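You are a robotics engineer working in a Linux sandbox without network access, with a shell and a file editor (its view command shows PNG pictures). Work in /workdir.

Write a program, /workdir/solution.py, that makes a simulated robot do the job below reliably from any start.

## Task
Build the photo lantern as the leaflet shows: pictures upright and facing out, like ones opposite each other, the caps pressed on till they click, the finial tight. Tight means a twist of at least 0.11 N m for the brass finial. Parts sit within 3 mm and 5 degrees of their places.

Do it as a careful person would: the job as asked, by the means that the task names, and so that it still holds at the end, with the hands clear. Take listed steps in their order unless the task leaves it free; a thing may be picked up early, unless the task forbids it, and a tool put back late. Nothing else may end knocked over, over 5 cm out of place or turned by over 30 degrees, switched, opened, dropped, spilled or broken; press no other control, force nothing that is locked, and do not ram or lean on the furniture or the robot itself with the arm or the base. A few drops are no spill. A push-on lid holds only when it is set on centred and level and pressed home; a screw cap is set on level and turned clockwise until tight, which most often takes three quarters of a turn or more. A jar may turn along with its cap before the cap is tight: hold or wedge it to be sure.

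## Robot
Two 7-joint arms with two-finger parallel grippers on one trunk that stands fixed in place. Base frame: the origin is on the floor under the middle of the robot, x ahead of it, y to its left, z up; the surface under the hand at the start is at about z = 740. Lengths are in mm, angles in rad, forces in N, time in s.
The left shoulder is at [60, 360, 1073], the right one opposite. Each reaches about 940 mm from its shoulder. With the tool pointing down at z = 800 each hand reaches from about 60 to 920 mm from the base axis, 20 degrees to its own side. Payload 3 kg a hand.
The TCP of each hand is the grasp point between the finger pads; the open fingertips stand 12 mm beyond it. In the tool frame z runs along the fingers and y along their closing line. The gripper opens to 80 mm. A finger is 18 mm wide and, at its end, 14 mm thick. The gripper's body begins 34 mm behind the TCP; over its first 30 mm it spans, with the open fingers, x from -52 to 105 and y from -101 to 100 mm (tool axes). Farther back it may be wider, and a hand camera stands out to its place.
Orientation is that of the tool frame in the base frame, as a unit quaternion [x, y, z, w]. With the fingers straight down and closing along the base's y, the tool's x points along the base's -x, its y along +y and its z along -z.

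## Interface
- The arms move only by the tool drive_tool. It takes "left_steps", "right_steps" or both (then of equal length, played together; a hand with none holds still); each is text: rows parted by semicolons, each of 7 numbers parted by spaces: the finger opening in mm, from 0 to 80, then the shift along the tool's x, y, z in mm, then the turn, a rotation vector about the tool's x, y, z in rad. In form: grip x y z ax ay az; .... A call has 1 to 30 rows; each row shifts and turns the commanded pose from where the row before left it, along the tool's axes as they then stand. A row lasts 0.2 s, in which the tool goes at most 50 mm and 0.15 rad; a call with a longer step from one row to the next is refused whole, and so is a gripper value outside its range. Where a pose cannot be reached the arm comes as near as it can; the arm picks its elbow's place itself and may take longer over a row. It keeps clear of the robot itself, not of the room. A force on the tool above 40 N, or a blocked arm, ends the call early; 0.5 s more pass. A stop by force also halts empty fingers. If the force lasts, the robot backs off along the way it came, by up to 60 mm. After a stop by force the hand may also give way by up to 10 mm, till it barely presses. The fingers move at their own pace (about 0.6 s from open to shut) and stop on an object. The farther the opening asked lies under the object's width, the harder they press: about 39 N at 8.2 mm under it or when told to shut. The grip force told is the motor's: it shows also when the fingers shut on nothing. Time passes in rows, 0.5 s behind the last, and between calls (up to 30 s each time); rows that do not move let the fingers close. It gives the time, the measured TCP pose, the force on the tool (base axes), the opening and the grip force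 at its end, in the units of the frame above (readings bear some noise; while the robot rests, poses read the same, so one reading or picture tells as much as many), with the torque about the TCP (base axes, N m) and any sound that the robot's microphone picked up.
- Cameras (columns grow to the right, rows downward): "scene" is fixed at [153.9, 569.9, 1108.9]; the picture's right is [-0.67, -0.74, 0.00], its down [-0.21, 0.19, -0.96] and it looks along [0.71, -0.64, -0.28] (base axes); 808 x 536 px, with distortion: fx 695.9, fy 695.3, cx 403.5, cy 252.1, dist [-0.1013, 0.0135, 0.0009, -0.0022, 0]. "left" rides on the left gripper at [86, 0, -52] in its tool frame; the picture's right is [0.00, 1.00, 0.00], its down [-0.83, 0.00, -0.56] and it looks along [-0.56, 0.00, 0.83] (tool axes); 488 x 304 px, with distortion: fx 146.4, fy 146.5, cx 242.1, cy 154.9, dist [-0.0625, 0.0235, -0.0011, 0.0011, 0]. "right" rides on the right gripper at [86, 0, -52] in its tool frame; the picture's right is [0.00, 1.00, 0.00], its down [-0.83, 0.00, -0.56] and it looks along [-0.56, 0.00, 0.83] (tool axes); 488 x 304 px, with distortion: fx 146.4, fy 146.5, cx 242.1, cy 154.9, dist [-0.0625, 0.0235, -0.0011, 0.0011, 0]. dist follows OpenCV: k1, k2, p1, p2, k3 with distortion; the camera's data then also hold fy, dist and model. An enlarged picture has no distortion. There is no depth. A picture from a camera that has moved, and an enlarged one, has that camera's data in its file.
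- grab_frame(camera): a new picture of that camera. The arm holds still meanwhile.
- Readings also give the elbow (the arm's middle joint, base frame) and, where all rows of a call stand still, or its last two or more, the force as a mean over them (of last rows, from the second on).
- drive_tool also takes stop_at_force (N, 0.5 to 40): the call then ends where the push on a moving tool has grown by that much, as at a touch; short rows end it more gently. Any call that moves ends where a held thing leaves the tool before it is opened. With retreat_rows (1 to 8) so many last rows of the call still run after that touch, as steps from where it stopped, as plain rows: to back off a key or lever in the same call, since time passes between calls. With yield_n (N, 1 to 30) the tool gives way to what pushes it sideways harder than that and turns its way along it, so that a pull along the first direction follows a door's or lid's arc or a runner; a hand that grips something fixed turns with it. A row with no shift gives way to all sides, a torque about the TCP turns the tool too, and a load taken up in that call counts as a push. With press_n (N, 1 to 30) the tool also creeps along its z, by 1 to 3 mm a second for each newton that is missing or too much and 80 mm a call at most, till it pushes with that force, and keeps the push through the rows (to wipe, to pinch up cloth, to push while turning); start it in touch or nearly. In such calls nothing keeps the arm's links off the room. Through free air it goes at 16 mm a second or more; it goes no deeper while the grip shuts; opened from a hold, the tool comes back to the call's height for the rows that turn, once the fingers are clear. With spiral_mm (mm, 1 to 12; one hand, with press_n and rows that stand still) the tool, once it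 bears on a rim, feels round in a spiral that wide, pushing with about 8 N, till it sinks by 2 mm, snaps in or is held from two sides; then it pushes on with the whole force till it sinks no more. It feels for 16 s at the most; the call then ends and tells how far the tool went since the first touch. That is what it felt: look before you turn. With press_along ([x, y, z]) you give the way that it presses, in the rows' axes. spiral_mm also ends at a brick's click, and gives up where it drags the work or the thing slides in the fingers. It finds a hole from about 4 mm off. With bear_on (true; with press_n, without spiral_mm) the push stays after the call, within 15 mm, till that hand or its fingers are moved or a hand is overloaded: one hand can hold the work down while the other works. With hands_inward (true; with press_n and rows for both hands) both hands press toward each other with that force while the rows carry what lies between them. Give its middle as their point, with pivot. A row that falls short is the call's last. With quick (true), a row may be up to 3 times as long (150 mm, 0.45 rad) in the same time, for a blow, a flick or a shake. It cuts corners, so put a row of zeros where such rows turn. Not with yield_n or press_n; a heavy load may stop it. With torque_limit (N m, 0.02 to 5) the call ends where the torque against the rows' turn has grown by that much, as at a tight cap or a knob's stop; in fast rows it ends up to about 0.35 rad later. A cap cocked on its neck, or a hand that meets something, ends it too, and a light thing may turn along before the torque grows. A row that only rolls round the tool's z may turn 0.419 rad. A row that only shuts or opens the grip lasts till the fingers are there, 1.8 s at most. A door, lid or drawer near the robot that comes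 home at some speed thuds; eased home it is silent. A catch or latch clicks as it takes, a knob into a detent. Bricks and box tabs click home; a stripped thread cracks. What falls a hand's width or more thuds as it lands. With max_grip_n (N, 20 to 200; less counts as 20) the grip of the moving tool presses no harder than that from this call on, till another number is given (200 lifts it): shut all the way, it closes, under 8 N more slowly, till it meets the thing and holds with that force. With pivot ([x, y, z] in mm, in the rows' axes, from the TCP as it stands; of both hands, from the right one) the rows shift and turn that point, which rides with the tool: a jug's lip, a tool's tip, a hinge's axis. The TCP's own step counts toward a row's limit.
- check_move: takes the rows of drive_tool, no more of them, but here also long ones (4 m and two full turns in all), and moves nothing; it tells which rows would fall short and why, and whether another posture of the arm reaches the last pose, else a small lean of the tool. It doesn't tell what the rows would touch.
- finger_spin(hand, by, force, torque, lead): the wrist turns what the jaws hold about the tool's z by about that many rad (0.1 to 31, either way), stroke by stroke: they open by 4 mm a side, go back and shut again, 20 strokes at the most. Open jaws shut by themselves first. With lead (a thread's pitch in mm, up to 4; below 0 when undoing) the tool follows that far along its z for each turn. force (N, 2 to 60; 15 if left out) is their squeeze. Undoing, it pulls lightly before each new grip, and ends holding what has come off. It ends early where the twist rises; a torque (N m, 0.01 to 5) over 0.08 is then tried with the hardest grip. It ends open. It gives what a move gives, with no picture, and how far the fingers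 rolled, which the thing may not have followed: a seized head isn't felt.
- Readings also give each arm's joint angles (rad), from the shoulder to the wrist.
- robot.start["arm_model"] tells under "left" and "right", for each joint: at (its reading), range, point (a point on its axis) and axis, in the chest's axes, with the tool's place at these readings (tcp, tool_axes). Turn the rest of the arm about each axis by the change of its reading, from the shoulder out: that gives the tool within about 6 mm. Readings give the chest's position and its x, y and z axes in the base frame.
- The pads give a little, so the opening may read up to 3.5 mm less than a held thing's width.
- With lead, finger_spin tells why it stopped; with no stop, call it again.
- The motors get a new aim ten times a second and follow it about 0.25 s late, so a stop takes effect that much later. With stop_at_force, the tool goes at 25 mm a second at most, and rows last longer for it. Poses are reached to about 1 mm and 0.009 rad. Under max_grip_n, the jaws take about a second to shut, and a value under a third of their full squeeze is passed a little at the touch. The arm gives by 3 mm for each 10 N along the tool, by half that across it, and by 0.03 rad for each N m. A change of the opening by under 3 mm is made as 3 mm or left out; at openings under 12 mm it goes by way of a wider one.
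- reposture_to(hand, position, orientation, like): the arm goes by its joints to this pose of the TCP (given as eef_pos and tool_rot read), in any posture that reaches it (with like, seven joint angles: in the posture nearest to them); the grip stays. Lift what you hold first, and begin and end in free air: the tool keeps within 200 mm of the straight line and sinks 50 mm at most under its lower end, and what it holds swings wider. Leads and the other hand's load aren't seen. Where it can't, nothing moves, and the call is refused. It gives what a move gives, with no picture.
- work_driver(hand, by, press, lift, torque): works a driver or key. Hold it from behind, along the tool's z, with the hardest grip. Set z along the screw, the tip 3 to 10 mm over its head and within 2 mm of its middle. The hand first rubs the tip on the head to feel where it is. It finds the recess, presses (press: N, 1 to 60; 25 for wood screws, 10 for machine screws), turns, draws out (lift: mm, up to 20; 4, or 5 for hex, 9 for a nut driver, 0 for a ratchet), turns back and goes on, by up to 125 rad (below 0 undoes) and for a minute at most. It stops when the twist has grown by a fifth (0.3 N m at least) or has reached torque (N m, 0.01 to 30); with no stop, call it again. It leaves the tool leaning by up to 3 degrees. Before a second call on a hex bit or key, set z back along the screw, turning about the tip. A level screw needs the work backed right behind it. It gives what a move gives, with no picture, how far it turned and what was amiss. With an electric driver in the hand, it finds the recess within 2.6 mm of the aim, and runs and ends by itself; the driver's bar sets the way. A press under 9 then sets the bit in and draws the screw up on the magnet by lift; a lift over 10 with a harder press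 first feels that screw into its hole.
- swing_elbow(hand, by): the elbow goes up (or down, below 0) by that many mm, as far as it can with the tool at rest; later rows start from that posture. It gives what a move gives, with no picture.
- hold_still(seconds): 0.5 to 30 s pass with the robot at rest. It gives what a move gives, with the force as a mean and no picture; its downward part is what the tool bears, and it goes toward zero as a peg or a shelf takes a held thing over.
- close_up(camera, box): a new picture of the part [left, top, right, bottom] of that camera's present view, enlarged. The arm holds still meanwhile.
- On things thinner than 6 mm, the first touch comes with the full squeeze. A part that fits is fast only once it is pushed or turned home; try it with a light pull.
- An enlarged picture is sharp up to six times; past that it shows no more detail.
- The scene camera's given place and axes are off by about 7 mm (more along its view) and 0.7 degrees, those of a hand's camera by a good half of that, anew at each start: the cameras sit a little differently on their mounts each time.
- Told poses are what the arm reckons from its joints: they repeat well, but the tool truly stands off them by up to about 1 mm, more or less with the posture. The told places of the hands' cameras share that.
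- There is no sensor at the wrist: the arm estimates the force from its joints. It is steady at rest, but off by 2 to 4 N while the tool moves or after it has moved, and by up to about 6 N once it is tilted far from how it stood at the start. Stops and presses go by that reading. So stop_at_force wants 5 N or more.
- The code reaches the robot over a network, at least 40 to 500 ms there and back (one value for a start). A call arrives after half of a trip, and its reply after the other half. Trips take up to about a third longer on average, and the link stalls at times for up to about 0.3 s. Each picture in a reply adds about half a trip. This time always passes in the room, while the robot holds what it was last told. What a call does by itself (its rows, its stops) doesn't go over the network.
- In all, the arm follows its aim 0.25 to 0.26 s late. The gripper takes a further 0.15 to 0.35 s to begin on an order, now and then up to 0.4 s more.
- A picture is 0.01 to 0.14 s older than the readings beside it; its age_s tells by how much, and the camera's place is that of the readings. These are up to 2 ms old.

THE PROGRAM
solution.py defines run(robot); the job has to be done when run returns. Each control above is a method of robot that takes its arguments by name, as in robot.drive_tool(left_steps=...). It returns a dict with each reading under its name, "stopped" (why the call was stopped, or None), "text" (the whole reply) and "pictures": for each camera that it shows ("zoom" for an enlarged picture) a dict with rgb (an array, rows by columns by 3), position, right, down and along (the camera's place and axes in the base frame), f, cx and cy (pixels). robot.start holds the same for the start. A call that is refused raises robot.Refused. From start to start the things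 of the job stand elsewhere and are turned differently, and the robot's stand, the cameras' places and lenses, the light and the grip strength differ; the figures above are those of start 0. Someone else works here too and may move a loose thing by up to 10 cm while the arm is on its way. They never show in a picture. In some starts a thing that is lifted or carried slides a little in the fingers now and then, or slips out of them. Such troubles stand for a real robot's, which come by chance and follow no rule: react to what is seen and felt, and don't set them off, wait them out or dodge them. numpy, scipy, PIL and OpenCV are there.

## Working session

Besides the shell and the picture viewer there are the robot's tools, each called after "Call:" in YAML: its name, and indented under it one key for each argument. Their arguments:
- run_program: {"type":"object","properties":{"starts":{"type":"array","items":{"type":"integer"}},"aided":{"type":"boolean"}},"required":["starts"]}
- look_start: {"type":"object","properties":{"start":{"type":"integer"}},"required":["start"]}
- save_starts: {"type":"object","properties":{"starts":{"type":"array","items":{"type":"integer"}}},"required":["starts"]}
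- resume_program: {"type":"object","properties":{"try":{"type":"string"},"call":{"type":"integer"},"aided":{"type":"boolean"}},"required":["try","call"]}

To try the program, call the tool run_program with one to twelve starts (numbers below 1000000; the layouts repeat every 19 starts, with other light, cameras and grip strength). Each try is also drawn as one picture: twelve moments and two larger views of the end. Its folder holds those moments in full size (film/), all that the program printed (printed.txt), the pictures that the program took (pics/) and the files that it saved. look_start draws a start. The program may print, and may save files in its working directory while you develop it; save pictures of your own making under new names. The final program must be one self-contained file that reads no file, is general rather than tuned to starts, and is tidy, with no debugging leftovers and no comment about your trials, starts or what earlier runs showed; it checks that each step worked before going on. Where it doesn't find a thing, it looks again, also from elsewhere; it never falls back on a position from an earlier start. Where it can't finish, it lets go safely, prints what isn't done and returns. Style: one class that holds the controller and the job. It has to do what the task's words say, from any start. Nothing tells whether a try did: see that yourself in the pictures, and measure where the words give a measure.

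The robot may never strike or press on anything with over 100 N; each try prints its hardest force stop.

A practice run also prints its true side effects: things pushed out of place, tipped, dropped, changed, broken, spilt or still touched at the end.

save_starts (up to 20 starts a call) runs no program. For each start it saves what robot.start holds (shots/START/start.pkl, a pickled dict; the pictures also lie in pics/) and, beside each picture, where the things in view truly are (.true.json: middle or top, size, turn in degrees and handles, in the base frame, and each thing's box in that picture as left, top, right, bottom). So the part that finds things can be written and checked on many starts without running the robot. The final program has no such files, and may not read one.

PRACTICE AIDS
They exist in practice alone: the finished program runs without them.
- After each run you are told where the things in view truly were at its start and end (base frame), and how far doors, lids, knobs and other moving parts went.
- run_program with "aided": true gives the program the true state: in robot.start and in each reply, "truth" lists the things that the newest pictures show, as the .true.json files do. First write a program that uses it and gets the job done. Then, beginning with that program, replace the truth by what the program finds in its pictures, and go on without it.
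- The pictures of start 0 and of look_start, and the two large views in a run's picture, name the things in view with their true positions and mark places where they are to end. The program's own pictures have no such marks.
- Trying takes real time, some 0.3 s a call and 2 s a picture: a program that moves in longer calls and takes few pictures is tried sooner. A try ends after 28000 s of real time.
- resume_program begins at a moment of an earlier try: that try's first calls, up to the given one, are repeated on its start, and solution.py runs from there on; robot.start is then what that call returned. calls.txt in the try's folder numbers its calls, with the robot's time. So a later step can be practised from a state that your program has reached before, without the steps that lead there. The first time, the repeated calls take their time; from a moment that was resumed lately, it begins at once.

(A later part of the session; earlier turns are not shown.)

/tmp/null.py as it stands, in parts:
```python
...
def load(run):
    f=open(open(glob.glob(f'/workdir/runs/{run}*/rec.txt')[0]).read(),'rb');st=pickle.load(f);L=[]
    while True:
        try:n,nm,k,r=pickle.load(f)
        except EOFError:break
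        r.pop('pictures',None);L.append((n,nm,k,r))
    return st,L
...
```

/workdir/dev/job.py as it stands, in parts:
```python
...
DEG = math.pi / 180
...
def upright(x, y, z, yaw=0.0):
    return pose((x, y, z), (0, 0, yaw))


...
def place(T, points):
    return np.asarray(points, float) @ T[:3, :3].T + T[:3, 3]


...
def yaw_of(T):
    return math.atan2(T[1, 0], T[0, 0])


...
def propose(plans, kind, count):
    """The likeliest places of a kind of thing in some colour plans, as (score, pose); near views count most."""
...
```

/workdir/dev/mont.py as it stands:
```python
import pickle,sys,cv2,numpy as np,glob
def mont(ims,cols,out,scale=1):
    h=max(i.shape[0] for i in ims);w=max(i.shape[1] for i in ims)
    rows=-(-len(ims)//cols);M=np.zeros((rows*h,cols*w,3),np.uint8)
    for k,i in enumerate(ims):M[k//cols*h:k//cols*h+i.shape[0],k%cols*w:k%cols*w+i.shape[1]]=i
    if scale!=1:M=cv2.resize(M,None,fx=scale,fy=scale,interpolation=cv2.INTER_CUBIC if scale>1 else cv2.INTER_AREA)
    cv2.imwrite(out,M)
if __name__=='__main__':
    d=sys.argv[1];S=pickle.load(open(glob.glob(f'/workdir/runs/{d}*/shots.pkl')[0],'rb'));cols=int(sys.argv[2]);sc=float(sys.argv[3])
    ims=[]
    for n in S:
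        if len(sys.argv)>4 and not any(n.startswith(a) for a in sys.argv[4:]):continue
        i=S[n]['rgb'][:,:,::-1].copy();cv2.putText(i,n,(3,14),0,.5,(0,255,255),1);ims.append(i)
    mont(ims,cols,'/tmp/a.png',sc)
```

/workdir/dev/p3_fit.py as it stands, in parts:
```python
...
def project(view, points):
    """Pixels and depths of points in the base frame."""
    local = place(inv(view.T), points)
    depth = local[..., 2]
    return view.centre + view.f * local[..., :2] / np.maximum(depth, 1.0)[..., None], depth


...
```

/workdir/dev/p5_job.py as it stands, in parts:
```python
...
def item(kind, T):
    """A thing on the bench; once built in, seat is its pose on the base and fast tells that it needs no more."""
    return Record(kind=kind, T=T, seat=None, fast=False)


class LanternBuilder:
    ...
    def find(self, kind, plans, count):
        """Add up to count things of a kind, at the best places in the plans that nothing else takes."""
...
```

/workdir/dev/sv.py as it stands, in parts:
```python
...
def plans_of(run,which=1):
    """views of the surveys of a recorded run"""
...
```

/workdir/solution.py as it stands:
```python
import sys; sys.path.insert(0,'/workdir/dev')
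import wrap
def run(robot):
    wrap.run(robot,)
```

```bash
cd /workdir/dev; sed -n 481,960p p5_job.py
```

```text
                  if other is not thing and not (thing is self.base and other.seat is not None)]
        for lean, k in itertools.product(leans, range(kit.folds)):
            tool = T @ pose(turn=(0, 0, 2 * math.pi * k / kit.folds)) @ grip @ pose(turn=(lean * DEG, 0, 0))
            ways.append((abs(lean) * 0.6 + self.strain(hand, tool, rise), tool))
        for cost, tool in sorted(ways, key=lambda way: way[0]):
            if cost >= best[0]:
                break
            room = self.clearance(tool, kit.width + kit.spare, things)
            cost += max(9 - room, 0) ** 2 / 16 if room > 1 else math.inf
            if cost < best[0]:
                best = (cost, tool)
        return best

    def plan(self, things, goals, spots=None):
        """For each goal and thing, the best free hand and grip to take the thing and put it there."""
        kit = KIT[things[0].kind]
        spots = spots or kit.spots
        leans = range(-18, 19) if things[0].kind in PANES else (0,)
        plans = [[Record(cost=math.inf) for _ in things] for _ in goals]
        for tilt in sorted(range(-kit.tilt, kit.tilt + 1, 5), key=abs):
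            dip = FINGER_TIP * (math.cos(tilt * DEG) - 1) + 9 * abs(math.sin(tilt * DEG))
            for hand, yaw, spot in itertools.product(self.hands, kit.yaws, spots):
                cost = (tilt / 20) ** 2 + (0.5 if spot != spots[0] else 0)
                grip = tool_pose((*spot, kit.height + dip), yaw * DEG, tilt * DEG)
                taking = functools.cache(lambda i: self.easiest(hand, things[i], things[i].T, grip, 30, leans))
                for goal, row in zip(goals, plans):
                    if hand.load or cost + 3 >= max(plan.cost for plan in row):
                        continue
                    effort, put = self.easiest(hand, things[0], goal, grip, kit.entry + 10)
                    for i, thing in enumerate(things):
                        if cost + effort + 1.5 < row[i].cost and cost + effort + taking(i)[0] < row[i].cost:
                            row[i] = Record(cost=cost + effort + taking(i)[0], hand=hand, thing=thing, grip=grip,
                                            take=inv(thing.T) @ taking(i)[1], put=put)
        return plans

    def handle(self, thing, goal, spots=None):
        plan = self.plan([thing], [goal], spots)[0][0]
        if plan.cost == math.inf:
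            raise Setback(f"no grip reaches the {thing.kind}")
        return plan

    def free_seats(self, kind):
        """The sets of seats that the loose things of a kind may still go to."""
        built = [thing for thing in self.things if thing.seat is not None]
        if kind not in PANES:
            return [[seat for seat in KIT[kind].seats
                     if not any(thing.kind == kind and gap(thing.seat, seat)[0] < 1 for thing in built)]]
        sets = []
        for pair in (SIDES[0::2], SIDES[1::2]):
            there = {i: thing.kind for thing in built if thing.kind in PANES
                     for i, seat in enumerate(pair) if gap(thing.seat, seat)[0] < 1}
            if set(there.values()) <= {kind} and len(there) == sum(thing.kind == kind for thing in built):
                sets.append([seat for i, seat in enumerate(pair) if i not in there])
        return sets

    def share_out(self, kind, seats):
        """Plans that pair the loose things of a kind with these seats: as many as can be, at the least effort."""
        loose = self.loose(kind)
        if not loose:
            raise Setback(f"a {kind} is not to be seen")
        plans = self.plan(loose, [self.base.T @ seat for seat in seats])
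        for seat, row in zip(seats, plans):
            for plan in row:
                plan.seat, plan.cost = seat, min(plan.cost, 1e3)
        return [plans[i][k] for i, k in zip(*linear_sum_assignment([[plan.cost for plan in row] for row in plans]))]

    def choose(self, kind):
        """The plan for the next thing of a kind: the far seats come first."""
        options = []
        for n, seats in enumerate(self.free_seats(kind)):
            plans = self.share_out(kind, seats)
            cost = sum(plan.cost for plan in plans) + 6 * n
            if kind == "dog" and len(seats) == 2 and self.loose("hills"):
                cost += sum(plan.cost for plan in self.share_out("hills", SIDES[1 - n::2]))
            options += [(cost, -(self.base.T @ plan.seat)[0, 3], plan) for plan in plans if plan.cost < 1e3]
        if not options:
            raise Setback(f"no grip reaches the {kind}")
        return min(options, key=lambda option: option[:2])[2]

    # ------------------------------------------------------------ taking a part

    def follow(self, plan, views, reach):
        """Look at the thing that is to be taken; gives the tool pose that takes it."""
        thing, before = plan.thing, plan.thing.T @ plan.take
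        views.append(self.snap_thing(plan.hand.name, thing, reach + 4))
        T, support = self.locate(thing, views, reach, 0.015 * reach, blind=None)
        if support is None:
            return before
        if support < 0.5:
            raise Setback(f"the {thing.kind} is not where it was")
        if thing.kind in PANES:
            top = place(T, (0, 0, KIT[thing.kind].height))
            T = upright(*top[:2], T[2, 3], yaw_of(T))
        self.shift_thing(thing, T)
        return T @ plan.take

    def reach_for(self, plan):
        """Put the open fingers round a thing, looking at it on the way."""
        hand, thing, kit = plan.hand, plan.thing, KIT[plan.thing.kind]
        self.park(self.other(hand))
        hand.grip = min(80.0, kit.width + kit.spare)
        goal, views = thing.T @ plan.take, []
        if thing.kind in PANES:
            self.travel(hand, pose(-80 * thing.T[:3, 0]) @ goal)
            goal = self.follow(plan, views, 8)
        self.travel(hand, goal)
        goal = self.follow(plan, views, 4 if views else 8)
        over = place(thing.T, SKINS[thing.kind])[:, 2].max() - goal[2, 3] + 22
        stopped = self.go(hand, [raised(goal, over)], 30)
        if not stopped:
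            goal = self.follow(plan, views, 4)
            stopped = self.go(hand, [goal], 12, stop_at_force=9)
        if stopped or gap(self.tool(hand), goal)[0] > 4:
            raise Setback(f"the hand does not get down to the {thing.kind}")

    def grasp(self, plan):
        self.reach_for(plan)
        self.set_grip(plan.hand, 0)
        if not self.grips(plan.hand, plan.thing.kind):
            raise Setback(f"the fingers missed the {plan.thing.kind}")

    def take(self, plan):
        hand = plan.hand
        self.grasp(plan)
        plan.hold, plan.origin = inv(plan.grip), plan.thing.T
        hand.load, hand.hold, hand.plan = plan.thing, plan.hold, plan
        if self.go(hand, [raised(hand.aim, 20)], 5):
            raise Setback(f"the {plan.thing.kind} does not come up")

    def let_go(self, hand, kind):
        hand.load = None
        self.set_grip(hand, KIT[kind].width + 10)
        self.go(hand, [raised(hand.aim, 30)], 15)

    # ------------------------------------------------------------ drawing near what is out of reach

    def way_in(self, movers, stretch, limit):
        """The free shift of some things along the bench that eases the reach most; None if none helps."""
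        def footprint(things):
            points = np.vstack([place(thing.T, SKINS[thing.kind]) for thing in things])
            return points[points[:, 2] < self.table + 30, :2]

        own = footprint(movers)
        others = KDTree(footprint([thing for thing in self.lying_about() if all(thing is not m for m in movers)]))
        room = min(6.0, others.query(own)[0].min() - 0.5)
        best = (max(stretch(np.zeros(3)) - EASY_STRETCH, 0) - 3, None)
        for heading in np.arange(120, 241, 15) * DEG:
            for distance in range(6, limit + 1, 4):
                shift = distance * np.array([math.cos(heading), math.sin(heading), 0])
                if others.query(own + shift[:2])[0].min() < room:
                    break
                cost = max(stretch(shift) - EASY_STRETCH + 8, 0) + 0.1 * distance + 0.4 * max(distance - 42, 0) - 8
                if cost < best[0]:
                    best = (cost, shift)
        return best[1]

    def drag(self, thing, shift, spots=None):
        plan = self.handle(thing, pose(shift) @ thing.T, spots)
        self.grasp(plan)
        self.go(plan.hand, [pose(shift) @ plan.hand.aim], 4, stop_at_force=25)
        self.let_go(plan.hand, thing.kind)

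    def draw_base_in(self):
        """Pull the base nearer by a rod if the upright tool could not get to the finial's seat."""
        def stretch(shift):
            T = pose(shift) @ self.base.T @ tool_pose((0, 0, NECK_TOP + 32))
            return min(self.stretch(hand, T) for hand in self.hands)

        built = [thing for thing in self.things if thing.seat is not None]
        if stretch(np.zeros(3)) > FULL_STRETCH - 4 and not any(thing.kind == "frame" for thing in built):
            shift = self.way_in([self.base] + built, stretch, 110)
            if shift is not None:
                self.drag(self.base, shift, [max(CORNERS, key=lambda at: self.base.T[:3, :2] @ at @ shift)])
                self.shift_thing(self.base, pose(shift) @ self.base.T)
                self.take_stock()

    def draw_rack_in(self):
        """Pull the rack a little nearer by a front pane if the hand could not stand upright over a back one."""
        panes = self.loose(*PANES)

        def stretch(shift):
            return max(min(self.stretch(hand, pose(shift) @ pane.T @ tool_pose((0, 0, 114), 90 * DEG, tilt * DEG))
                           for hand in self.hands for tilt in (-15, 0, 15)) for pane in panes)

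        if len(panes) == 4 and not self.rack_drawn and stretch(np.zeros(3)) > FULL_STRETCH - 6:
            shift = self.way_in(panes + self.all_of("rail"), stretch, 42)
            if shift is not None:
                self.drag(min(panes, key=lambda pane: pane.T[0, 3]), shift)
                self.rack_drawn = True
                self.take_stock()

    # ------------------------------------------------------------ seating a part

    def measure(self, plan, reach, enough):
        """Measure a part and the lantern together; gives how well the pictures bear the part out.

        The part is sought where it should be and, unless the support for that is enough, more widely.
        """
        hand, thing, base = plan.hand, plan.thing, self.base.T
        if hand.load:
            frame, spans = self.tool(hand), {0: (12, 0.6), 2: (14, 0.7), 4: (0.2, 0.012)}
            tight, wide = np.array([0.7, 0.3, 0.7, 0.004, 0.006, 0.004]), np.array([6, 0.5, 8, 0.01, 0.1, 0.01])
            thing.T = frame @ plan.hold
        else:
            frame, spans = thing.T, {2: (12, 0.7)}
            tight, wide = np.array([0.7, 0.7, 0.7, 0.004, 0.004, 0.01]), np.array([1, 1, 8, 0.03, 0.03, 0.02])
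        views = [self.snap_thing(hand.name, thing, 6), self.snap_thing(hand.name, self.base, 5)]
        mouth = raised(base @ plan.seat, KIT[thing.kind].entry)
        if hand.load and thing.T[2, 3] > mouth[2, 3]:
            foot = SKINS[thing.kind][SKINS[thing.kind][:, 2] < 12]
            views.append(self.snap(hand.name, [place(T, foot) for T in (mouth, thing.T)], 8))
        onlookers = ["scene"] * self.scene_helps + [self.other(hand).name] * (thing.kind in PANES or not self.scene_helps)
        views += [self.snap_thing(camera, seen, 8) for camera in onlookers for seen in (thing, self.base)]
        hosts = [self.base] + [other for other in self.all_of("frame", "roof") if other.fast]
        spreads = dict(base=np.array([reach, reach, 0.6, 0.001, 0.001, 0.004 * reach]), part=tight)
        spreads.update({camera: np.array([1.5, 1.5, 1.5, 0.001, 0.001, 0.002]) for camera in onlookers})
        spreads.update({host.kind: np.array([0.5, 0.5, 0.4, 0.002, 0.002, 0.01]) for host in hosts[1:]})
        values = {name: np.zeros(6) for name in spreads}
        of_part, of_base = [], []
        for view in views:
            drift = [(view.camera, base, 1)] if view.camera in onlookers else []
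            of_part.append(self.sight(view, thing, [("part", frame, 1)] + drift))
            for host in hosts:
                own = [] if host is self.base else [(host.kind, host.T, 1)]
                of_base.append(self.sight(view, host, own + [("base", base, 1)] + drift))
        near = [s for s in of_base if s.view.camera == hand.name]
        if reach > 3:
            vote(near, values, "base", {0: (reach, 0.6), 1: (reach, 0.6), 5: (0.008 * reach, 0.01)}, 2 * reach)
        refine(of_base, values, spreads, (2.5, 1.6))
        refine(of_part + of_base, values, spreads, (2, 1.4, 1, 0.7))
        self.judge(of_part + of_base, values)
        if max(support_of(near), support_of(of_base)) < 0.5:
            raise Setback("the base is not where it was")
        support, slid = support_of(of_part, blind=0.5), None
        if support < enough:
            trial = dict(values, part=np.zeros(6))
            vote(of_part, trial, "part", spans, 28)
            refine(of_part + of_base, trial, dict(spreads, part=wide), (2, 1.4, 1, 0.7))
            self.judge(of_part + of_base, trial)
            if support_of(of_part) > max(support + 0.06, 0.6) and sum(s.count for s in of_part) > 60:
                values, support, slid = trial, support_of(of_part), True
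        for host, s in zip(hosts, near):
            self.shift_thing(host, moved(s, values))
        thing.T = moved(of_part[0], values)
        if hand.load:
            hand.hold = inv(frame) @ thing.T
            plan.hold = hand.hold if slid else plan.hold
        return support

    def seated(self, plan, T):
        """The pose of a part in its seat that lies nearest in turn to T."""
        seat = self.base.T @ plan.seat
        for host in self.all_of({"roof": "frame", "finial": "roof"}.get(plan.thing.kind)):
            seat = host.T @ inv(host.seat) @ plan.seat
        folds, turn = KIT[plan.thing.kind].folds, yaw_of(inv(seat) @ T)
        return seat @ pose(turn=(0, 0, turn - wrap(turn, 2 * math.pi / folds) * (folds <= 4)))

    def seat_goal(self, plan):
        """The tool pose that has the load in its seat."""
        return self.seated(plan, plan.put @ plan.hand.hold) @ inv(plan.hand.hold)

    def off_seat(self, plan, T):
        """How far a part at T is beside its seat, over it, and turned from it."""
        seat = self.seated(plan, T)
        away = T[:3, 3] - seat[:3, 3]
        return math.hypot(*away[:2]), float(away[2]), gap(T, seat)[1]

    def line_up(self, plan):
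        """Bring the load just over its seat, till the cameras show it in line."""
        hand, thing, kit = plan.hand, plan.thing, KIT[plan.thing.kind]
        self.travel(hand, raised(self.seat_goal(plan), kit.entry + 6))
        if self.measure(plan, 7, 0.95) < 0.35:
            raise Setback(f"the {thing.kind} is not in the fingers as it should be")
        if self.off_seat(plan, thing.T)[1] > kit.entry + 35:
            self.go(hand, [raised(self.seat_goal(plan), kit.entry + 20)], 25)
        for height in (6, 5, 4, 4):
            if self.go(hand, [raised(self.seat_goal(plan), kit.entry + height)], 20, stop_at_force=9):
                raise Setback(f"the {thing.kind} met something over its seat")
            self.drive(hand, [STILL])
            self.measure(plan, 3, 0.8)
            beside, _, angle = self.off_seat(plan, hand.aim @ hand.hold)
            if beside < 0.45 and angle < 0.008:
                break

    def lower(self, plan, feel):
        """Let the load down into its seat, with feel also feeling round for it; tells whether it is there."""
        hand, thing, kit = plan.hand, plan.thing, KIT[plan.thing.kind]
        goal = self.seat_goal(plan)
        legs = [(kit.entry + 3, 5)] + [(kit.entry - 6, 1.5), (7, 5)] * (kit.entry > 30) + [(-1.5, 1.5)]
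        for force in (7, 10):
            for height, step in legs:
                if hand.aim[2, 3] > goal[2, 3] + height - 2 and self.go(hand, [raised(goal, height)], step,
                                                                        stop_at_force=force):
                    break
            if self.off_seat(plan, thing.T)[1] < kit.rest:
                break
            if feel and force == 7 and self.off_seat(plan, thing.T)[1] > kit.entry - 8:
                self.press(hand, 9, 5, spiral_mm=2.5)
                goal = pose((*(hand.aim - goal)[:2, 3], 0)) @ goal
        felt = self.off_seat(plan, thing.T)[1]
        if felt > kit.rest + 8:
            return False
        self.drive(hand, [STILL])
        self.measure(plan, 2, 0.5 if felt < kit.rest else 0.95)
        beside, over, _ = self.off_seat(plan, thing.T)
        return beside < 3 and over < kit.rest + 1

    def leave_in_seat(self, plan):
        """Take a part to be in its seat till a look tells otherwise."""
        thing = plan.thing
        thing.T = self.seated(plan, plan.put @ plan.hand.hold)
        thing.seat = plan.seat @ pose(turn=(0, 0, yaw_of(inv(self.base.T @ plan.seat) @ thing.T)))

    def confirm(self, plan, reach):
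        """How far over its seat a part shows that the hand has left; infinite if askew, None if it isn't there."""
        thing = plan.thing
        thing.T = self.seated(plan, thing.T)
        if self.measure(plan, reach, 0.5) < 0.3:
            return None
        beside, over, _ = self.off_seat(plan, thing.T)
        if beside > 3 or lean_of(thing.T) > 5 * DEG:
            return math.inf
        if thing.kind not in ("frame", "roof"):
            thing.T = raised(self.seated(plan, thing.T), over)
        return over

    # ------------------------------------------------------------ making fast

    def click_on(self, plan):
        """Press a cap home with the shut fingertips; tells whether it was heard to click."""
        hand, thing = plan.hand, plan.thing
        if "snap" not in self.heard:
            self.set_grip(hand, 0)
            top = pose(place(thing.T, (0, 0, CAP_TOP)))
            top[:3, :3] = hand.aim[:3, :3]
            top = top @ pose((0, 0, -FINGER_TIP))
            self.go(hand, [raised(top, 6)])
            self.go(hand, [raised(top, -5)], 1.5, stop_at_force=7)
            self.press(hand, 29, 10)
            if "snap" not in self.heard:
                self.go(hand, [raised(hand.aim, -14)], 0.7, stop_at_force=36 - self.read(hand, "wrist_force")[2])
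            self.go(hand, [raised(top, 25)], 15)
        return "snap" in self.heard

    def screw_on(self, hand):
        """Spin the finial down till the twist rises, and once more to be sure; tells whether it is tight."""
        tight = False
        for _ in range(6):
            reply = self.call("finger_spin", hand=hand.name, by=1.0 if tight else 20, lead=1.0,
                              force=39 if tight else 18, torque=0.25 if tight else 0.17)
            self.forget_aim(hand)
            was_tight, tight = tight, "torque asked for" in str(reply["stopped"])
            if was_tight and tight:
                return True
        return False

    # ------------------------------------------------------------ the steps

    def put_in(self, plan):
        hand, thing = plan.hand, plan.thing
        for attempt in range(3):
            self.line_up(plan)
            self.heard = ""
            if self.lower(plan, feel=attempt > 0):
                break
        else:
            raise Setback(f"the {thing.kind} does not go in")
        hand.load = None
        self.leave_in_seat(plan)
        self.finish(plan)

    def finish(self, plan):
        """With the fingers round a seated part: make it fast, leave it and check it."""
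        hand, thing = plan.hand, plan.thing
        tight = thing.kind != "finial" or self.screw_on(hand)
        self.let_go(hand, thing.kind)
        over = self.confirm(plan, 2)
        if over is None or over > 3:
            raise Setback(f"the {thing.kind} does not sit in its seat")
        thing.fast = self.click_on(plan) if thing.kind == "cap" else tight
        if not thing.fast:
            raise Setback(f"the {thing.kind} is not fast")

    def revisit(self, thing):
        """Look again at a part that was left in or near its seat, and do what it still needs."""
        plan = self.handle(thing, thing.T)
        plan.seat = thing.seat
        self.park(self.other(plan.hand))
        plan.hand.grip = 60.0
        self.travel(plan.hand, thing.T @ plan.take)
        over = self.confirm(plan, 5)
        if over is None:
            thing.seat = None
            raise Setback(f"the {thing.kind} is not in the lantern")
        if over > max(KIT[thing.kind].rest, 3):
            self.take(plan)
            thing.seat = None
            self.put_in(plan)
        elif thing.kind in ("cap", "finial"):
            self.reach_for(plan)
            self.finish(plan)
        else:
            thing.fast = True

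    def advance(self, kind):
        """Get one more part of a kind built in, going on from wherever it was left."""
        self.draw_base_in()
        for hand in self.hands:
            if hand.load:
                plan = hand.plan
                _, put = self.easiest(hand, plan.thing, self.base.T @ plan.seat, inv(hand.hold), KIT[kind].entry + 10)
                if put is None:
                    self.put_back(hand)
                    raise Setback(f"the {kind} can't be seated with this grip")
                plan.put = put
                self.park(self.other(hand))
                return self.put_in(plan)
        for thing in self.all_of(kind):
            if thing.seat is not None and not thing.fast:
                self.heard = ""
                return self.revisit(thing)
        if kind in PANES:
            self.draw_rack_in()
        plan = self.choose(kind)
        self.take(plan)
        return self.put_in(plan)

    def put_back(self, hand):
        """Set the load down where it was taken from."""
        plan = hand.plan
        goal = plan.origin @ plan.take @ inv(plan.grip) @ inv(hand.hold)
        self.travel(hand, goal)
        self.go(hand, [raised(goal, 20)], 20)
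        self.go(hand, [raised(goal, -1.5)], 2, stop_at_force=7)
        self.let_go(hand, plan.thing.kind)

    def back_off(self):
        """Take both hands straight up out of whatever went wrong."""
        for hand in self.hands:
            self.forget_aim(hand)
            if not hand.load and self.read(hand, "grip_force") > 5:
                self.set_grip(hand, self.read(hand, "width") + 8)
            top = self.lifted(hand, hand.aim)
            if gap(hand.aim, top)[0] > 1:
                self.go(hand, [raised(hand.aim, min(20, gap(hand.aim, top)[0]))], 5)
                self.go(hand, [top], 20)

    def lacking(self, kind):
        return KIT[kind].count - sum(thing.fast for thing in self.all_of(kind))

    def build(self):
        """Step by step through the leaflet; after a setback look at the bench anew and go on."""
        ready, setbacks = False, 0
        while any(self.lacking(kind) for kind in STEPS) and setbacks < 7:
            try:
                if not ready:
                    self.back_off()
                    self.get_ready()
                self.advance(next(kind for kind in STEPS if self.lacking(kind)))
                ready, setbacks = True, 0
            except Setback as setback:
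                self.report(f"Setback: {setback}.")
                ready, setbacks = False, setbacks + 1
        self.leave()

    def leave(self):
        """Let go safely, take the hands clear and tell what is not done."""
        for action in [self.back_off] + [functools.partial(self.put_back, hand) for hand in self.hands if hand.load] \
                + [functools.partial(self.park, hand) for hand in self.hands]:
            with contextlib.suppress(Setback):
                action()
        left = [f"{self.lacking(kind)} {kind}" for kind in STEPS if self.lacking(kind)]
        self.report("Not built in: " + ", ".join(left) + "." if left else "The lantern is built.")

    def report(self, text):
        print(text)


def run(robot):
    LanternBuilder(robot).build()
```

```bash
cd /workdir/dev; cat wrap.py build.py sv.py around.sh fits.py; cat /tmp/ed.py
```

```text
import os;os.environ['OMP_NUM_THREADS']=os.environ['OPENBLAS_NUM_THREADS']='1'
import pickle,time,os,sys,traceback,inspect,importlib.util,glob
spec=importlib.util.spec_from_file_location('job','/workdir/dev/job.py');job=importlib.util.module_from_spec(spec);spec.loader.exec_module(job)
globals().update({k:v for k,v in vars(job).items() if not k.startswith('__') and k!='run'})
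np.set_printoptions(precision=2,suppress=True,linewidth=200)
def draw(view,items,name=''):
    im=view.rgb[:,:,::-1].astype(np.uint8).copy()
    for s,T in items:
        sc=scan_edges(Record(view=view,shape=s.shape,T=T,moves=[],others=s.others),{},.5)
        if sc is None:continue
        for p,t in zip(sc.pixels,sc.outer):cv2.circle(im,tuple(np.rint(p*8).astype(int)),6,(0,255,0) if t else (255,0,255),-1,cv2.LINE_AA,3)
    im=cv2.resize(im,(488,308),interpolation=cv2.INTER_AREA) if im.shape[1]>500 else im
    cv2.putText(im,name,(3,14),0,.5,(0,255,255),1);return im
class Proxy:
    def __init__(s,r,n=0):s._r=r;s.n=n;s.start=r.start;s.Refused=r.Refused;s.f=open('log.txt','a');s.t0=time.time();s.truth=None;s.rec=None
    def record(s,name,k,r):
        if isinstance(s._r,Replay):return
        if s.rec is None:
            p=f'/workdir/rec/{time.time():.0f}_{os.getpid()}.pkl';s.rec=open(p,'wb');open('rec.txt','w').write(p);pickle.dump(dict(s.start),s.rec)
        pickle.dump((s.n,name,k,r),s.rec);s.rec.flush()
    def log(s,*a):print(*a,file=s.f,flush=True)
    def __getattr__(s,name):
        def f(**k):
            r=getattr(s._r,name)(**k);s.n+=1;s.record(name,k,r)
            if r.get('truth'):s.truth=r['truth']
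            if name in('close_up','grab_frame'):return r
            h=k.get('hand') or ('left' if 'left_steps' in k else 'right' if 'right_steps' in k else None)
            who='<'.join(x.function for x in inspect.stack(0)[1:7] if x.function not in('call','drive','go','run','build','f','advance','put_in','main'))
            o={a:b for a,b in k.items() if not a.endswith('_steps') and a not in('hand','press_along')}
            if h and h+'_eef_pos' in r:
                s.log(f"#{s.n} t{r['t']} {h[0]} {who} n{k.get(h+'_steps','').count(';')+1} {o or ''} p{r[h+'_eef_pos']} F{r[h+'_wrist_force']} Mz{r[h+'_ft_torque'][2]} w{r[h+'_width']}/{r[h+'_grip_force']} q{r[h+'_joint angles'][3]:.2f},{r[h+'_joint angles'][6]:.2f}".replace(', ',','),(r['stopped'] or '')[:90],{a[:60]:b for a,b in r.items() if not a.startswith(('left_','right_','chest','left j','right j','stopped')) and a not in('t','text','stopped','pictures','truth')} or '')
                if name!='drive_tool' or (r['stopped'] and 'as was asked' not in r['stopped']) or 'press_n' in k:s.log('    TEXT',' | '.join(l for l in r['text'].split('\n') if not l.startswith(('left_','right_','chest','t:','truth','left joints','right joints'))))
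            elif name!='hold_still':s.log(f'#{s.n} {name} {who}',r['text'][:600])
            return r
        return f
class Dev(job.LanternBuilder):
    nfit=0
    def log(s,*a):s.robot.log(*a)
    def judge(s,sightings,values):
        sup=super().judge(sightings,values);st=[x.function for x in inspect.stack(0)[1:4]]
        if 'find' in st:return sup
        if 'find_base' in st:s.log(f'  base? {sup:.2f}',moved(sightings[0],values)[:2,3]);return sup
        s.nfit+=1;V={}
        for x in sightings:V.setdefault(id(x.view),[]).append(x)
        ims=[draw(L[0].view,[(x,moved(x,values)) for x in L],f'{s.nfit} {st[0]}<{st[1]} '+' '.join(f'{x.share:.2f}' for x in L)) for L in list(V.values())[:6]]
        os.makedirs('fits',exist_ok=True);cv2.imwrite(f'fits/{s.nfit:04d}.jpg',np.hstack([cv2.resize(i,(488,308)) for i in ims]),[1,88])
        s.log(f'  fit{s.nfit} {st[0]}<{st[1]} {sup:.2f}',' '.join(f'{x.view.camera[0]}{x.share:.2f}/{x.count}' for x in sightings[:15]),' '.join(f'{k}={v*[1,1,1,1e3,1e3,1e3]}' for k,v in values.items() if v.any()))
        return sup
    def take_stock(s,*a,**k):
        r=super().take_stock(*a,**k)
        s.log('STOCK',' '.join(f"{t.kind}({t.T[0,3]:.0f},{t.T[1,3]:.0f},{t.T[2,3]:.0f},{yaw_of(t.T)/DEG:.0f}|{getattr(t,'merit',0):.2f})" for t in s.things if t.kind not in('rail','board')));return r
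    def choose(s,kind):
        t0=time.time();p=super().choose(kind);h=p.hand;T=p.thing.T@p.take
        s.log(f'PLAN {kind} {h.name} cost {p.cost:.1f} from {p.thing.T[:3,3]} seat {p.seat[:3,3]} tilt {math.asin(-p.grip[2,0])/DEG:.0f} spot {p.grip[:3,3]} yaw {s.twist(h,T)[0]/DEG:.0f}>{s.twist(h,p.put)[0]/DEG:.0f} stretch {s.stretch(h,T):.0f} {s.stretch(h,p.put):.0f} lean {math.asin(T[2,1])/DEG:.0f} ({time.time()-t0:.1f}s)');return p
    def note_aim(s,hand,aim):
        T=s.tool(hand);super().note_aim(hand,aim);s.log('    aim',np.round(T[:3,3]-aim[:3,3],1),np.rint(turn_of(T@inv(aim))*1e3),f'{hand.doubt[0,0]**.5:.2f}')
    def off_seat(s,plan,T):
        r=super().off_seat(plan,T);w=inspect.stack(0)[1].function
        if getattr(s,'_l',None)!=r:s.log(f'  off<{w} {r[0]:.2f} {r[1]:.2f} {r[2]*1e3:.1f}')
        s._l=r;return r
    def report(s,text):s.log('REPORT',text,'| call',s.robot.n);print(text)
    def way_in(s,*a):
        r=super().way_in(*a);s.log('WAY',r,a[1](np.zeros(3)));return r
    def advance(s,kind):
        d={k:v for k,v in vars(s).items() if k!='robot'};d['state']={k:v for k,v in s.state.items() if k!='pictures'}
        pickle.dump(d,open(f'state{s.robot.n}.pkl','wb'));s.log(f'==== {kind} call {s.robot.n} real {time.time()-s.robot.t0:.0f} cpu {time.process_time():.0f}')
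        return super().advance(kind)
    resumed=False
    def get_ready(s):
        if s.resumed:s.resumed=False;return
        super().get_ready()
    def back_off(s):
        if not s.resumed:super().back_off()
def run(robot,resume=None,n=0,fn=None):
    if resume:
        b=Dev.__new__(Dev);vars(b).update(pickle.load(open(glob.glob(f'/workdir/runs/{resume}*/state{n}.pkl')[0],'rb')));b.robot=Proxy(robot,n);b.resumed=True;[b.forget_aim(h) for h in b.hands if not hasattr(h,'aim')];[setattr(t,'T',pose(t.T[:3,3],turn_of(t.T))) for t in b.things]
    else:b=Dev(Proxy(robot))
    try:
        if fn:
            g=dict(globals());exec(open(fn).read(),g);g['main'](b)
        else:b.build()
    except Exception:
        b.log(traceback.format_exc());print(traceback.format_exc()[-500:])
    b.log(f'END real {time.time()-b.robot.t0:.0f} cpu {time.process_time():.0f}')

class End(Exception):pass
class Replay:
    replay=True;Refused=KeyError
    def __init__(s,run,n):
        s.f=open(open(glob.glob(f'/workdir/runs/{run}*/rec.txt')[0]).read(),'rb');s.start=pickle.load(s.f);s.n=n;s.last=10**9
    def __getattr__(s,name):
        def f(**k):
            while True:
                try:n,nm,kk,r=pickle.load(s.f)
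                except EOFError:raise End()
                if n>s.n:break
            s.n=n
            if nm!=name or n>s.last:raise End(f'{n} {nm} {name}')
            return r
        return f
def replay(run,n,cls=None,last=10**9):
    os.makedirs('/workdir/runs/rep',exist_ok=True);os.system('rm -rf /workdir/runs/rep/*');os.chdir('/workdir/runs/rep');cls=cls or Dev;R=Replay(run,n);R.last=last
    if n:
        b=cls.__new__(cls);vars(b).update(pickle.load(open(glob.glob(f'/workdir/runs/{run}*/state{n}.pkl')[0],'rb')));b.robot=Proxy(R,n);b.resumed=True
    else:b=cls(Proxy(R))
    try:b.build()
    except End as e:print('END',e)
    except job.Setback as e:print('Setback',e)
    return b
import sys
src=''.join(open(f'/workdir/dev/{f}.py').read() for f in('p1_geo','p2_shapes','p3_fit','p4_find','p5_job'))
open('/workdir/dev/job.py','w').write(src)
if len(sys.argv)>1 and sys.argv[1]=='final':open('/workdir/solution.py','w').write(src)
else:open('/workdir/solution.py','w').write("import sys; sys.path.insert(0,'/workdir/dev')\nimport wrap\ndef run(robot):\n    wrap.run(robot,%s)\n"%', '.join(sys.argv[1:]))
import sys;sys.path.insert(0,'/workdir/dev')
from wrap import *
def plans_of(run,which=1):
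    """views of the surveys of a recorded run"""
    f=open(open(glob.glob(f'/workdir/runs/{run}*/rec.txt')[0]).read(),'rb');st=pickle.load(f)
    sts=sorted(int(os.path.basename(x)[5:-4]) for x in glob.glob(f'/workdir/runs/{run}*/state*.pkl'));n0=sts[which-1]
    b=job.LanternBuilder.__new__(job.LanternBuilder);vars(b).update(pickle.load(open(glob.glob(f'/workdir/runs/{run}*/state{n0}.pkl')[0],'rb')))
    groups=[[]];state=dict(st)
    while True:
        n,nm,k,r=pickle.load(f)
        if n>n0:break
        state.update(r)
        if nm!='close_up':
            if groups[-1]:groups.append([])
            continue
        c=k['camera']
        if c=='scene':continue
        v=make_view(r['pictures']['zoom'],c,state[c+'_eef_pos']);v.T=v.told@pose(b.mounts[c][:3],b.mounts[c][3:]);v.opening=state[c+'_width']
        b.state=dict(state);v.hands=[(hand_shape(b.read(h,'width'),h.name==c),b.tool(h)) for h in b.hands];groups[-1].append(v)
    G=[g for g in groups if len(g)==6][-2:]
    return b,[colour_plan(g,b.table,b.known_to_be_in_the_way()) for g in G]
if __name__=='__main__':
  for run in ['025_start108','025_start109','025_start101','023_start1']:
    b,plans=plans_of(run);print(run,[(round(s,2),int(T[0,3]),int(T[1,3])) for s,T in propose(plans,'post',8)])
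#!/bin/bash
# around.sh RUN PATTERN BEFORE AFTER [COUNT]
grep -v "    aim" /workdir/runs/$1*/log.txt | grep -v "base?" | sed -E "s/\{'stops so far[^}]*\}//; s/ Mz[-0-9.]+//; s/the force on the tool changed by as much.*/TOUCH/; s/ +/ /g" | grep -m ${5:-1} -B$3 -A$4 -E "$2" | cut -c1-${W:-200}
import sys,glob,cv2,numpy as np
d=glob.glob(f'/workdir/runs/{sys.argv[1]}*')[0];ims=[]
for a in sys.argv[2:]:
    n,_,sel=a.partition(':');im=cv2.imread(f'{d}/fits/{int(n):04d}.jpg');T=[im[:,i:i+488] for i in range(0,im.shape[1],488)]
    ims+=[T[int(c)] for c in sel] if sel else T
from mont import mont
mont(ims,min(3,len(ims)),'/tmp/a.png',1)
class Ed:
    def __init__(s,f):s.f='/workdir/dev/'+f;s.s=open(s.f).read()
    def __enter__(s):return s
    def __exit__(s,t,*a):
        if t is None:open(s.f,'w').write(s.s)
    def __call__(s,a,b):
        assert s.s.count(a)==1,(s.s.count(a),a)
        s.s=s.s.replace(a,b)
    def method(s,name,text,indent='    '):
        import re
        m=re.search(rf'^{indent}def {name}\(.*?(?=^{indent}(def |# ---|@)|^\S|\Z)',s.s,re.S|re.M) if indent else re.search(rf'^def {name}\(.*?(?=^[^\s)]|\Z)',s.s,re.S|re.M)
        assert m,name
        old=m.group(0);tail=old[len(old.rstrip('\n')):]
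        s.s=s.s[:m.start()]+(text.strip('\n')+tail if text.strip() else '')+s.s[m.end():]
```

```bash
cd /workdir/dev; python3 build.py; cat > /tmp/t1.py <<'E'
import sys;sys.path.insert(0,'/workdir/dev')
from sv import *
for run in ['025_start108','025_start109','025_start104','025_start101']:
    b,plans=plans_of(run);print(run,[(round(s,2),int(T[0,3]),int(T[1,3])) for s,T in propose(plans,'post',8)])
    print([(t.kind,t.T[:2,3].round(),round(yaw_of(t.T)/DEG)) for t in b.things if t.kind in('post','leaflet','base')])
    b.things=[t for t in b.things if t.kind not in('post','cap','finial','board')]
    b.find('post',plans,4)
    print([(t.kind,t.T[:2,3].round(),round(yaw_of(t.T)/DEG),round(t.merit,2)) for t in b.things if t.kind in('post',)])
E
python3 /tmp/t1.py; for r in 108 109 104 101; do grep -E "STOCK" ../runs/025_start$r/log.txt | head -2 | cut -c1-600; done; ls ../runs/025_start108 | head -30; ls /workdir/shots | head -30
```

```text
025_start108 [(1.28, 848, -202), (1.24, 852, -260), (1.23, 846, -146), (1.15, 848, -84), (1.12, 832, -256), (0.98, 828, -200), (0.82, 826, -148), (0.74, 732, 320)]
[('base', array([707.,  31.]), -2), ('leaflet', array([926., 116.]), -4), ('post', array([ 848., -202.]), 0), ('post', array([ 846., -145.]), 4), ('post', array([ 849., -258.]), 0), ('post', array([ 840., -256.]), -2)]
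[('post', array([ 848., -202.]), 0, 2.2), ('post', array([ 846., -145.]), 4, 2.17), ('post', array([ 849., -258.]), 0, 2.16), ('post', array([845., -90.]), 20, 1.62)]
025_start109 [(1.28, 884, -178), (1.2, 868, -64), (1.16, 878, -120), (0.95, 860, -8), (0.94, 864, -176), (0.89, 880, -10), (0.84, 888, -66), (0.82, 858, -126)]
[('base', array([737.,   6.]), 2), ('leaflet', array([974.,  90.]), -8), ('post', array([ 886., -178.]), 2), ('post', array([872., -66.]), 8), ('post', array([ 879., -122.]), 10), ('post', array([ 871., -178.]), 3)]
[('post', array([ 886., -178.]), 2, 2.18), ('post', array([872., -66.]), 8, 2.12), ('post', array([ 879., -122.]), 10, 2.04), ('post', array([ 871., -178.]), 3, 1.52)]
025_start104 [(1.29, 858, -168), (1.27, 862, -226), (1.23, 856, -284), (1.2, 856, -112), (1.08, 842, -224), (1.06, 838, -274), (0.94, 876, -288), (0.87, 838, -170)]
[('base', array([714.,  13.]), 15), ('leaflet', array([1006.,  104.]), 0), ('post', array([ 860., -169.]), 2), ('post', array([ 860., -225.]), -3), ('post', array([ 859., -281.]), -1), ('post', array([ 860., -113.]), 1)]
[('post', array([ 860., -169.]), 2, 2.25), ('post', array([ 860., -225.]), -3, 2.22), ('post', array([ 859., -281.]), -1, 2.22), ('post', array([ 860., -113.]), 1, 2.18)]
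025_start101 [(1.25, 838, -190), (1.25, 842, -246), (1.23, 832, -132), (1.05, 826, -82), (0.93, 822, -240), (0.9, 818, -188), (0.85, 812, -138), (0.83, 862, -250)]
[('base', array([707.,  34.]), -7), ('leaflet', array([934.,  10.]), -4), ('post', array([ 845., -246.]), 5), ('post', array([ 839., -190.]), 3), ('post', array([ 832., -134.]), 9), ('post', array([826., -79.]), 7)]
[('post', array([ 845., -246.]), 5, 2.18), ('post', array([ 839., -190.]), 3, 2.17), ('post', array([ 832., -134.]), 9, 2.15), ('post', array([826., -79.]), 7, 1.93)]
STOCK base(707,31,740,-2|0.00) leaflet(926,116,740,-4|0.00) frame(717,-324,748,27|1.85) roof(718,-104,740,15|1.81) tube(654,266,740,0|1.42) light(608,181,740,-0|1.41) dog(743,301,748,1|1.75) dog(831,191,748,2|1.41) hills(746,189,748,1|1.75) hills(828,303,748,-0|1.52) post(848,-202,752,-0|2.20) post(846,-145,752,4|2.17) post(849,-258,752,0|2.16) post(840,-256,752,-2|1.81) finial(692,-195,740,-0|0.92) cap(598,-60,740,0|0.98) cap(582,32,740,-0|0.97) cap(596,99,740,-0|0.97) cap(669,194,740,0|0.96)
STOCK base(707,31,741,-2|0.00) leaflet(926,116,740,-4|0.00) tube(707,31,765,-77|1.42) light(707,31,764,-92|1.41) post(754,74,760,178|2.17) post(750,-16,760,88|1.81) frame(717,-324,748,27|1.88) roof(718,-104,740,15|1.80) dog(743,301,748,1|1.85) dog(835,191,748,1|1.64) hills(832,303,748,1|1.92) hills(745,189,748,2|1.78) post(848,-202,752,-0|2.24) post(845,-89,752,1|2.16) finial(692,-195,740,-0|0.93) cap(598,-60,740,0|0.97) cap(583,32,740,-0|0.97) cap(597,99,740,0|0.97) cap(669,194,740,0|0.96)
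STOCK base(737,6,740,2|0.00) leaflet(974,90,740,-8|0.00) frame(724,-312,748,28|1.78) roof(777,-164,740,-7|1.56) tube(607,236,740,0|1.51) light(647,143,740,-0|1.37) dog(726,259,748,-0|1.67) dog(820,147,748,0|1.42) hills(820,260,748,-0|1.83) hills(727,147,747,0|1.64) post(886,-178,752,2|2.18) post(872,-66,752,8|2.12) post(879,-122,752,10|2.04) post(871,-178,752,3|1.52) finial(600,-173,740,-0|0.95) cap(628,36,740,-0|0.97) cap(626,82,740,-0|0.97) cap(574,-1,740,0|0.97) cap(657,-109,740,0|0.96)
STOCK base(737,6,740,2|0.00) leaflet(974,90,740,-8|0.00) tube(737,6,765,-73|1.51) light(737,7,764,-88|1.37) post(783,-37,760,92|1.52) frame(724,-312,748,28|1.79) roof(777,-164,740,-7|1.50) dog(729,259,748,-0|1.78) dog(818,147,748,-0|1.56) hills(818,259,748,-1|1.89) hills(729,147,748,0|1.76) post(879,-122,752,9|2.14) post(872,-66,752,8|2.14) post(867,-12,752,32|1.60) finial(600,-173,740,0|0.95) cap(628,36,740,-0|0.97) cap(574,-1,740,0|0.97) cap(626,82,740,-0|0.97) cap(657,-109,740,0|0.96)
STOCK base(714,13,740,15|0.00) leaflet(1006,104,740,0|0.00) frame(714,-314,748,13|1.80) roof(723,-136,740,-16|1.65) tube(676,290,740,-0|1.55) light(699,130,740,0|1.45) dog(763,341,747,-4|1.63) dog(844,223,748,-4|1.52) hills(757,229,747,-4|1.72) hills(850,335,748,-6|1.61) post(860,-169,752,2|2.25) post(860,-225,752,-3|2.22) post(859,-281,752,-1|2.22) post(860,-113,752,1|2.18) finial(599,-101,740,-0|0.94) cap(594,26,740,-0|0.98) cap(599,116,740,-0|0.97) cap(593,79,740,-0|0.97) cap(647,-117,740,0|0.96)
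STOCK base(707,34,740,-7|0.00) leaflet(934,10,740,-4|0.00) frame(679,-286,749,-9|1.83) roof(721,-162,740,6|1.83) tube(671,267,740,0|1.49) light(679,175,740,-0|1.42) dog(742,308,748,1|1.63) dog(829,198,748,1|1.31) hills(745,196,748,1|1.73) hills(831,310,748,-2|1.56) post(845,-246,752,5|2.18) post(839,-190,752,3|2.17) post(832,-134,753,9|2.15) post(826,-79,753,7|1.93) finial(636,-114,740,0|0.95) cap(579,4,740,-0|0.97) cap(595,47,740,-0|0.97) cap(590,-111,740,-0|0.97) cap(591,82,740,-0|0.95)
STOCK base(707,34,740,-7|0.00) leaflet(934,10,740,-4|0.00) light(707,34,764,-97|1.42) frame(680,-286,749,-9|1.83) roof(721,-162,741,6|1.82) tube(671,267,740,0|1.52) dog(744,308,748,1|1.76) dog(834,198,748,0|1.56) hills(834,310,748,0|1.88) hills(746,196,748,1|1.82) post(845,-246,752,5|2.18) post(839,-191,753,3|2.17) post(832,-134,753,9|2.14) post(826,-79,753,7|1.92) finial(637,-114,740,0|0.93) cap(596,47,740,0|0.98) cap(579,4,740,0|0.97) cap(590,-112,740,0|0.97) cap(591,82,740,0|0.96)
calls.txt
film
film.png
fits
log.txt
pics
printed.txt
rec.txt
solution.py
state112.pkl
state146.pkl
state190.pkl
state232.pkl
state248.pkl
state298.pkl
state333.pkl
state373.pkl
state411.pkl
state456.pkl
state500.pkl
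state534.pkl
state573.pkl
state611.pkl
state649.pkl
state688.pkl
state722.pkl
state77.pkl
0
1
10
11
12
13
14
15
16
17
18
2
3
4
5
6
7
8
9
```

```bash
cd /workdir/dev; cat > /tmp/t1.py <<'E'
import sys;sys.path.insert(0,'/workdir/dev')
from sv import *
from mont import mont
ims=[]
for run,at in [('025_start108',(845,-89)),('025_start109',(865,-10))]:
    b,plans=plans_of(run)
    b.things=[t for t in b.things if t.kind not in('post','cap','finial','board')]
    views=[v for p in plans for v in p.views]
    th=item('post',upright(*at,752,0))
    for v in views:
        px,d=project(v,place(th.T,[(0,0,45)]))
        if (px>0).all() and (px<v.size).all():
            im=v.rgb[:,:,::-1].astype(np.uint8).copy()
            x,y=px[0].astype(int);im=cv2.copyMakeBorder(im,100,100,100,100,0)
            ims.append(cv2.resize(im[y+20:y+180,x+20:x+180],(400,400),interpolation=cv2.INTER_CUBIC));print(run,v.camera,v.f,v.size,v.T[:3,3])
mont(ims,4,'/tmp/a.png',1)
E
python3 /tmp/t1.py
```

```text
025_start108 left 507.6 [488 308] [ 518.8   191.58 1067.16]
025_start108 right 507.0 [488 308] [ 529.57 -192.02 1059.21]
025_start108 right 497.5 [488 308] [ 529.57 -192.03 1059.21]
025_start109 left 503.7 [488 308] [ 522.48  189.05 1069.44]
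025_start109 left 523.0 [488 308] [ 522.48  189.04 1069.43]
025_start109 right 519.1 [488 308] [ 525.4  -188.   1065.12]
025_start109 right 505.2 [488 308] [ 525.4  -188.   1065.12]
```

View /tmp/a.png

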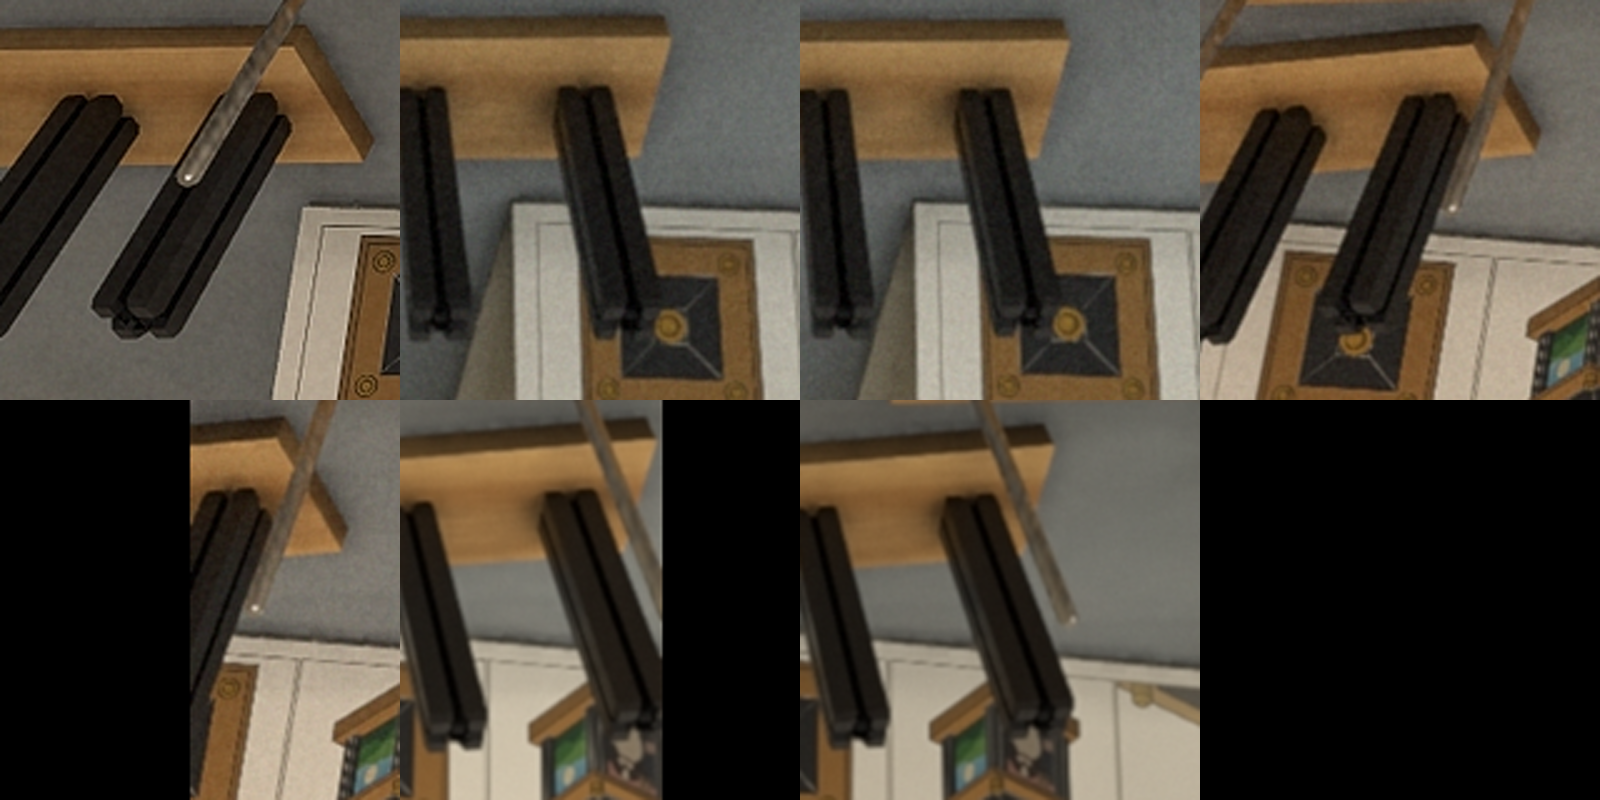

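```bash
cd /workdir/shots; ls 0 0/pics; python3 - <<'E'
import json,glob
for s in range(19):
    seen={}
    for f in glob.glob(f'{s}/pics/*.true.json'):
        d=json.load(open(f))
        for t in (d if isinstance(d,list) else d.get('things',d)):
            seen[(t['name'],str(t.get('middle') or t.get('top')))]=t
    if s==0:
        for t in seen.values():print({k:v for k,v in t.items() if k!='box'})
    print(s,[(t['name'][:10],[v for k,v in t.items() if 'turn' in k]) for t in seen.values() if 'post' in t['name'] or 'peg' in t['name']])
E
```

```text
0:
pics
start.pkl

0/pics:
000_left.json
000_left.png
000_left.true.json
000_right.json
000_right.png
000_right.true.json
000_scene.json
000_scene.png
000_scene.true.json
{'name': 'lantern base', 'centre': [760.0, 23.0, 804.0], 'size': [128.0, 128.0, 128.0], 'yaw': -94.0, 'tilt': 0, 'foot_top_z': [740.0, 868.0]}
{'name': 'battery tea light', 'centre': [678.0, 147.0, 760.0], 'size': [38.0, 38.0, 39.0], 'yaw': -170.0, 'tilt': 0, 'foot_top_z': [740.0, 779.0]}
{'name': 'diffuser tube', 'centre': [638.0, 288.0, 775.0], 'size': [56.0, 56.0, 70.0], 'yaw': -160.0, 'tilt': 0, 'foot_top_z': [740.0, 810.0]}
{'name': 'top frame', 'centre': [718.0, -317.0, 752.0], 'size': [116.0, 116.0, 8.0], 'yaw': -74.0, 'tilt': 0, 'foot_top_z': [748.0, 756.0]}
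{'name': 'lantern roof', 'centre': [755.0, -146.0, 766.0], 'size': [73.0, 73.0, 53.0], 'yaw': -112.0, 'tilt': 0, 'foot_top_z': [740.0, 793.0]}
{'name': 'corner post', 'centre': [876.0, -260.0, 798.0], 'size': [18.0, 18.0, 92.0], 'yaw': -87.0, 'tilt': 0, 'foot_top_z': [752.0, 844.0]}
{'name': 'dog picture pane', 'centre': [839.0, 200.0, 791.0], 'size': [79.0, 2.0, 86.0], 'yaw': -89.0, 'tilt': 2, 'foot_top_z': [748.0, 834.0]}
{'name': 'hills picture pane', 'centre': [837.0, 312.0, 791.0], 'size': [79.0, 2.0, 86.0], 'yaw': -89.0, 'tilt': 2, 'foot_top_z': [748.0, 834.0]}
{'name': 'push cap', 'centre': [641.0, -40.0, 747.0], 'size': [15.0, 15.0, 15.0], 'yaw': 147.0, 'tilt': 0, 'foot_top_z': [740.0, 755.0]}
0 [('corner pos', [])]
1 [('corner pos', [])]
2 [('corner pos', [])]
3 [('corner pos', [])]
4 [('corner pos', [])]
5 [('corner pos', [])]
6 [('corner pos', [])]
7 [('corner pos', [])]
8 [('corner pos', [])]
9 [('corner pos', [])]
10 [('corner pos', [])]
11 [('corner pos', [])]
12 [('corner pos', [])]
13 [('corner pos', [])]
14 [('corner pos', [])]
15 [('corner pos', [])]
16 [('corner pos', [])]
17 [('corner pos', [])]
18 [('corner pos', [])]
```

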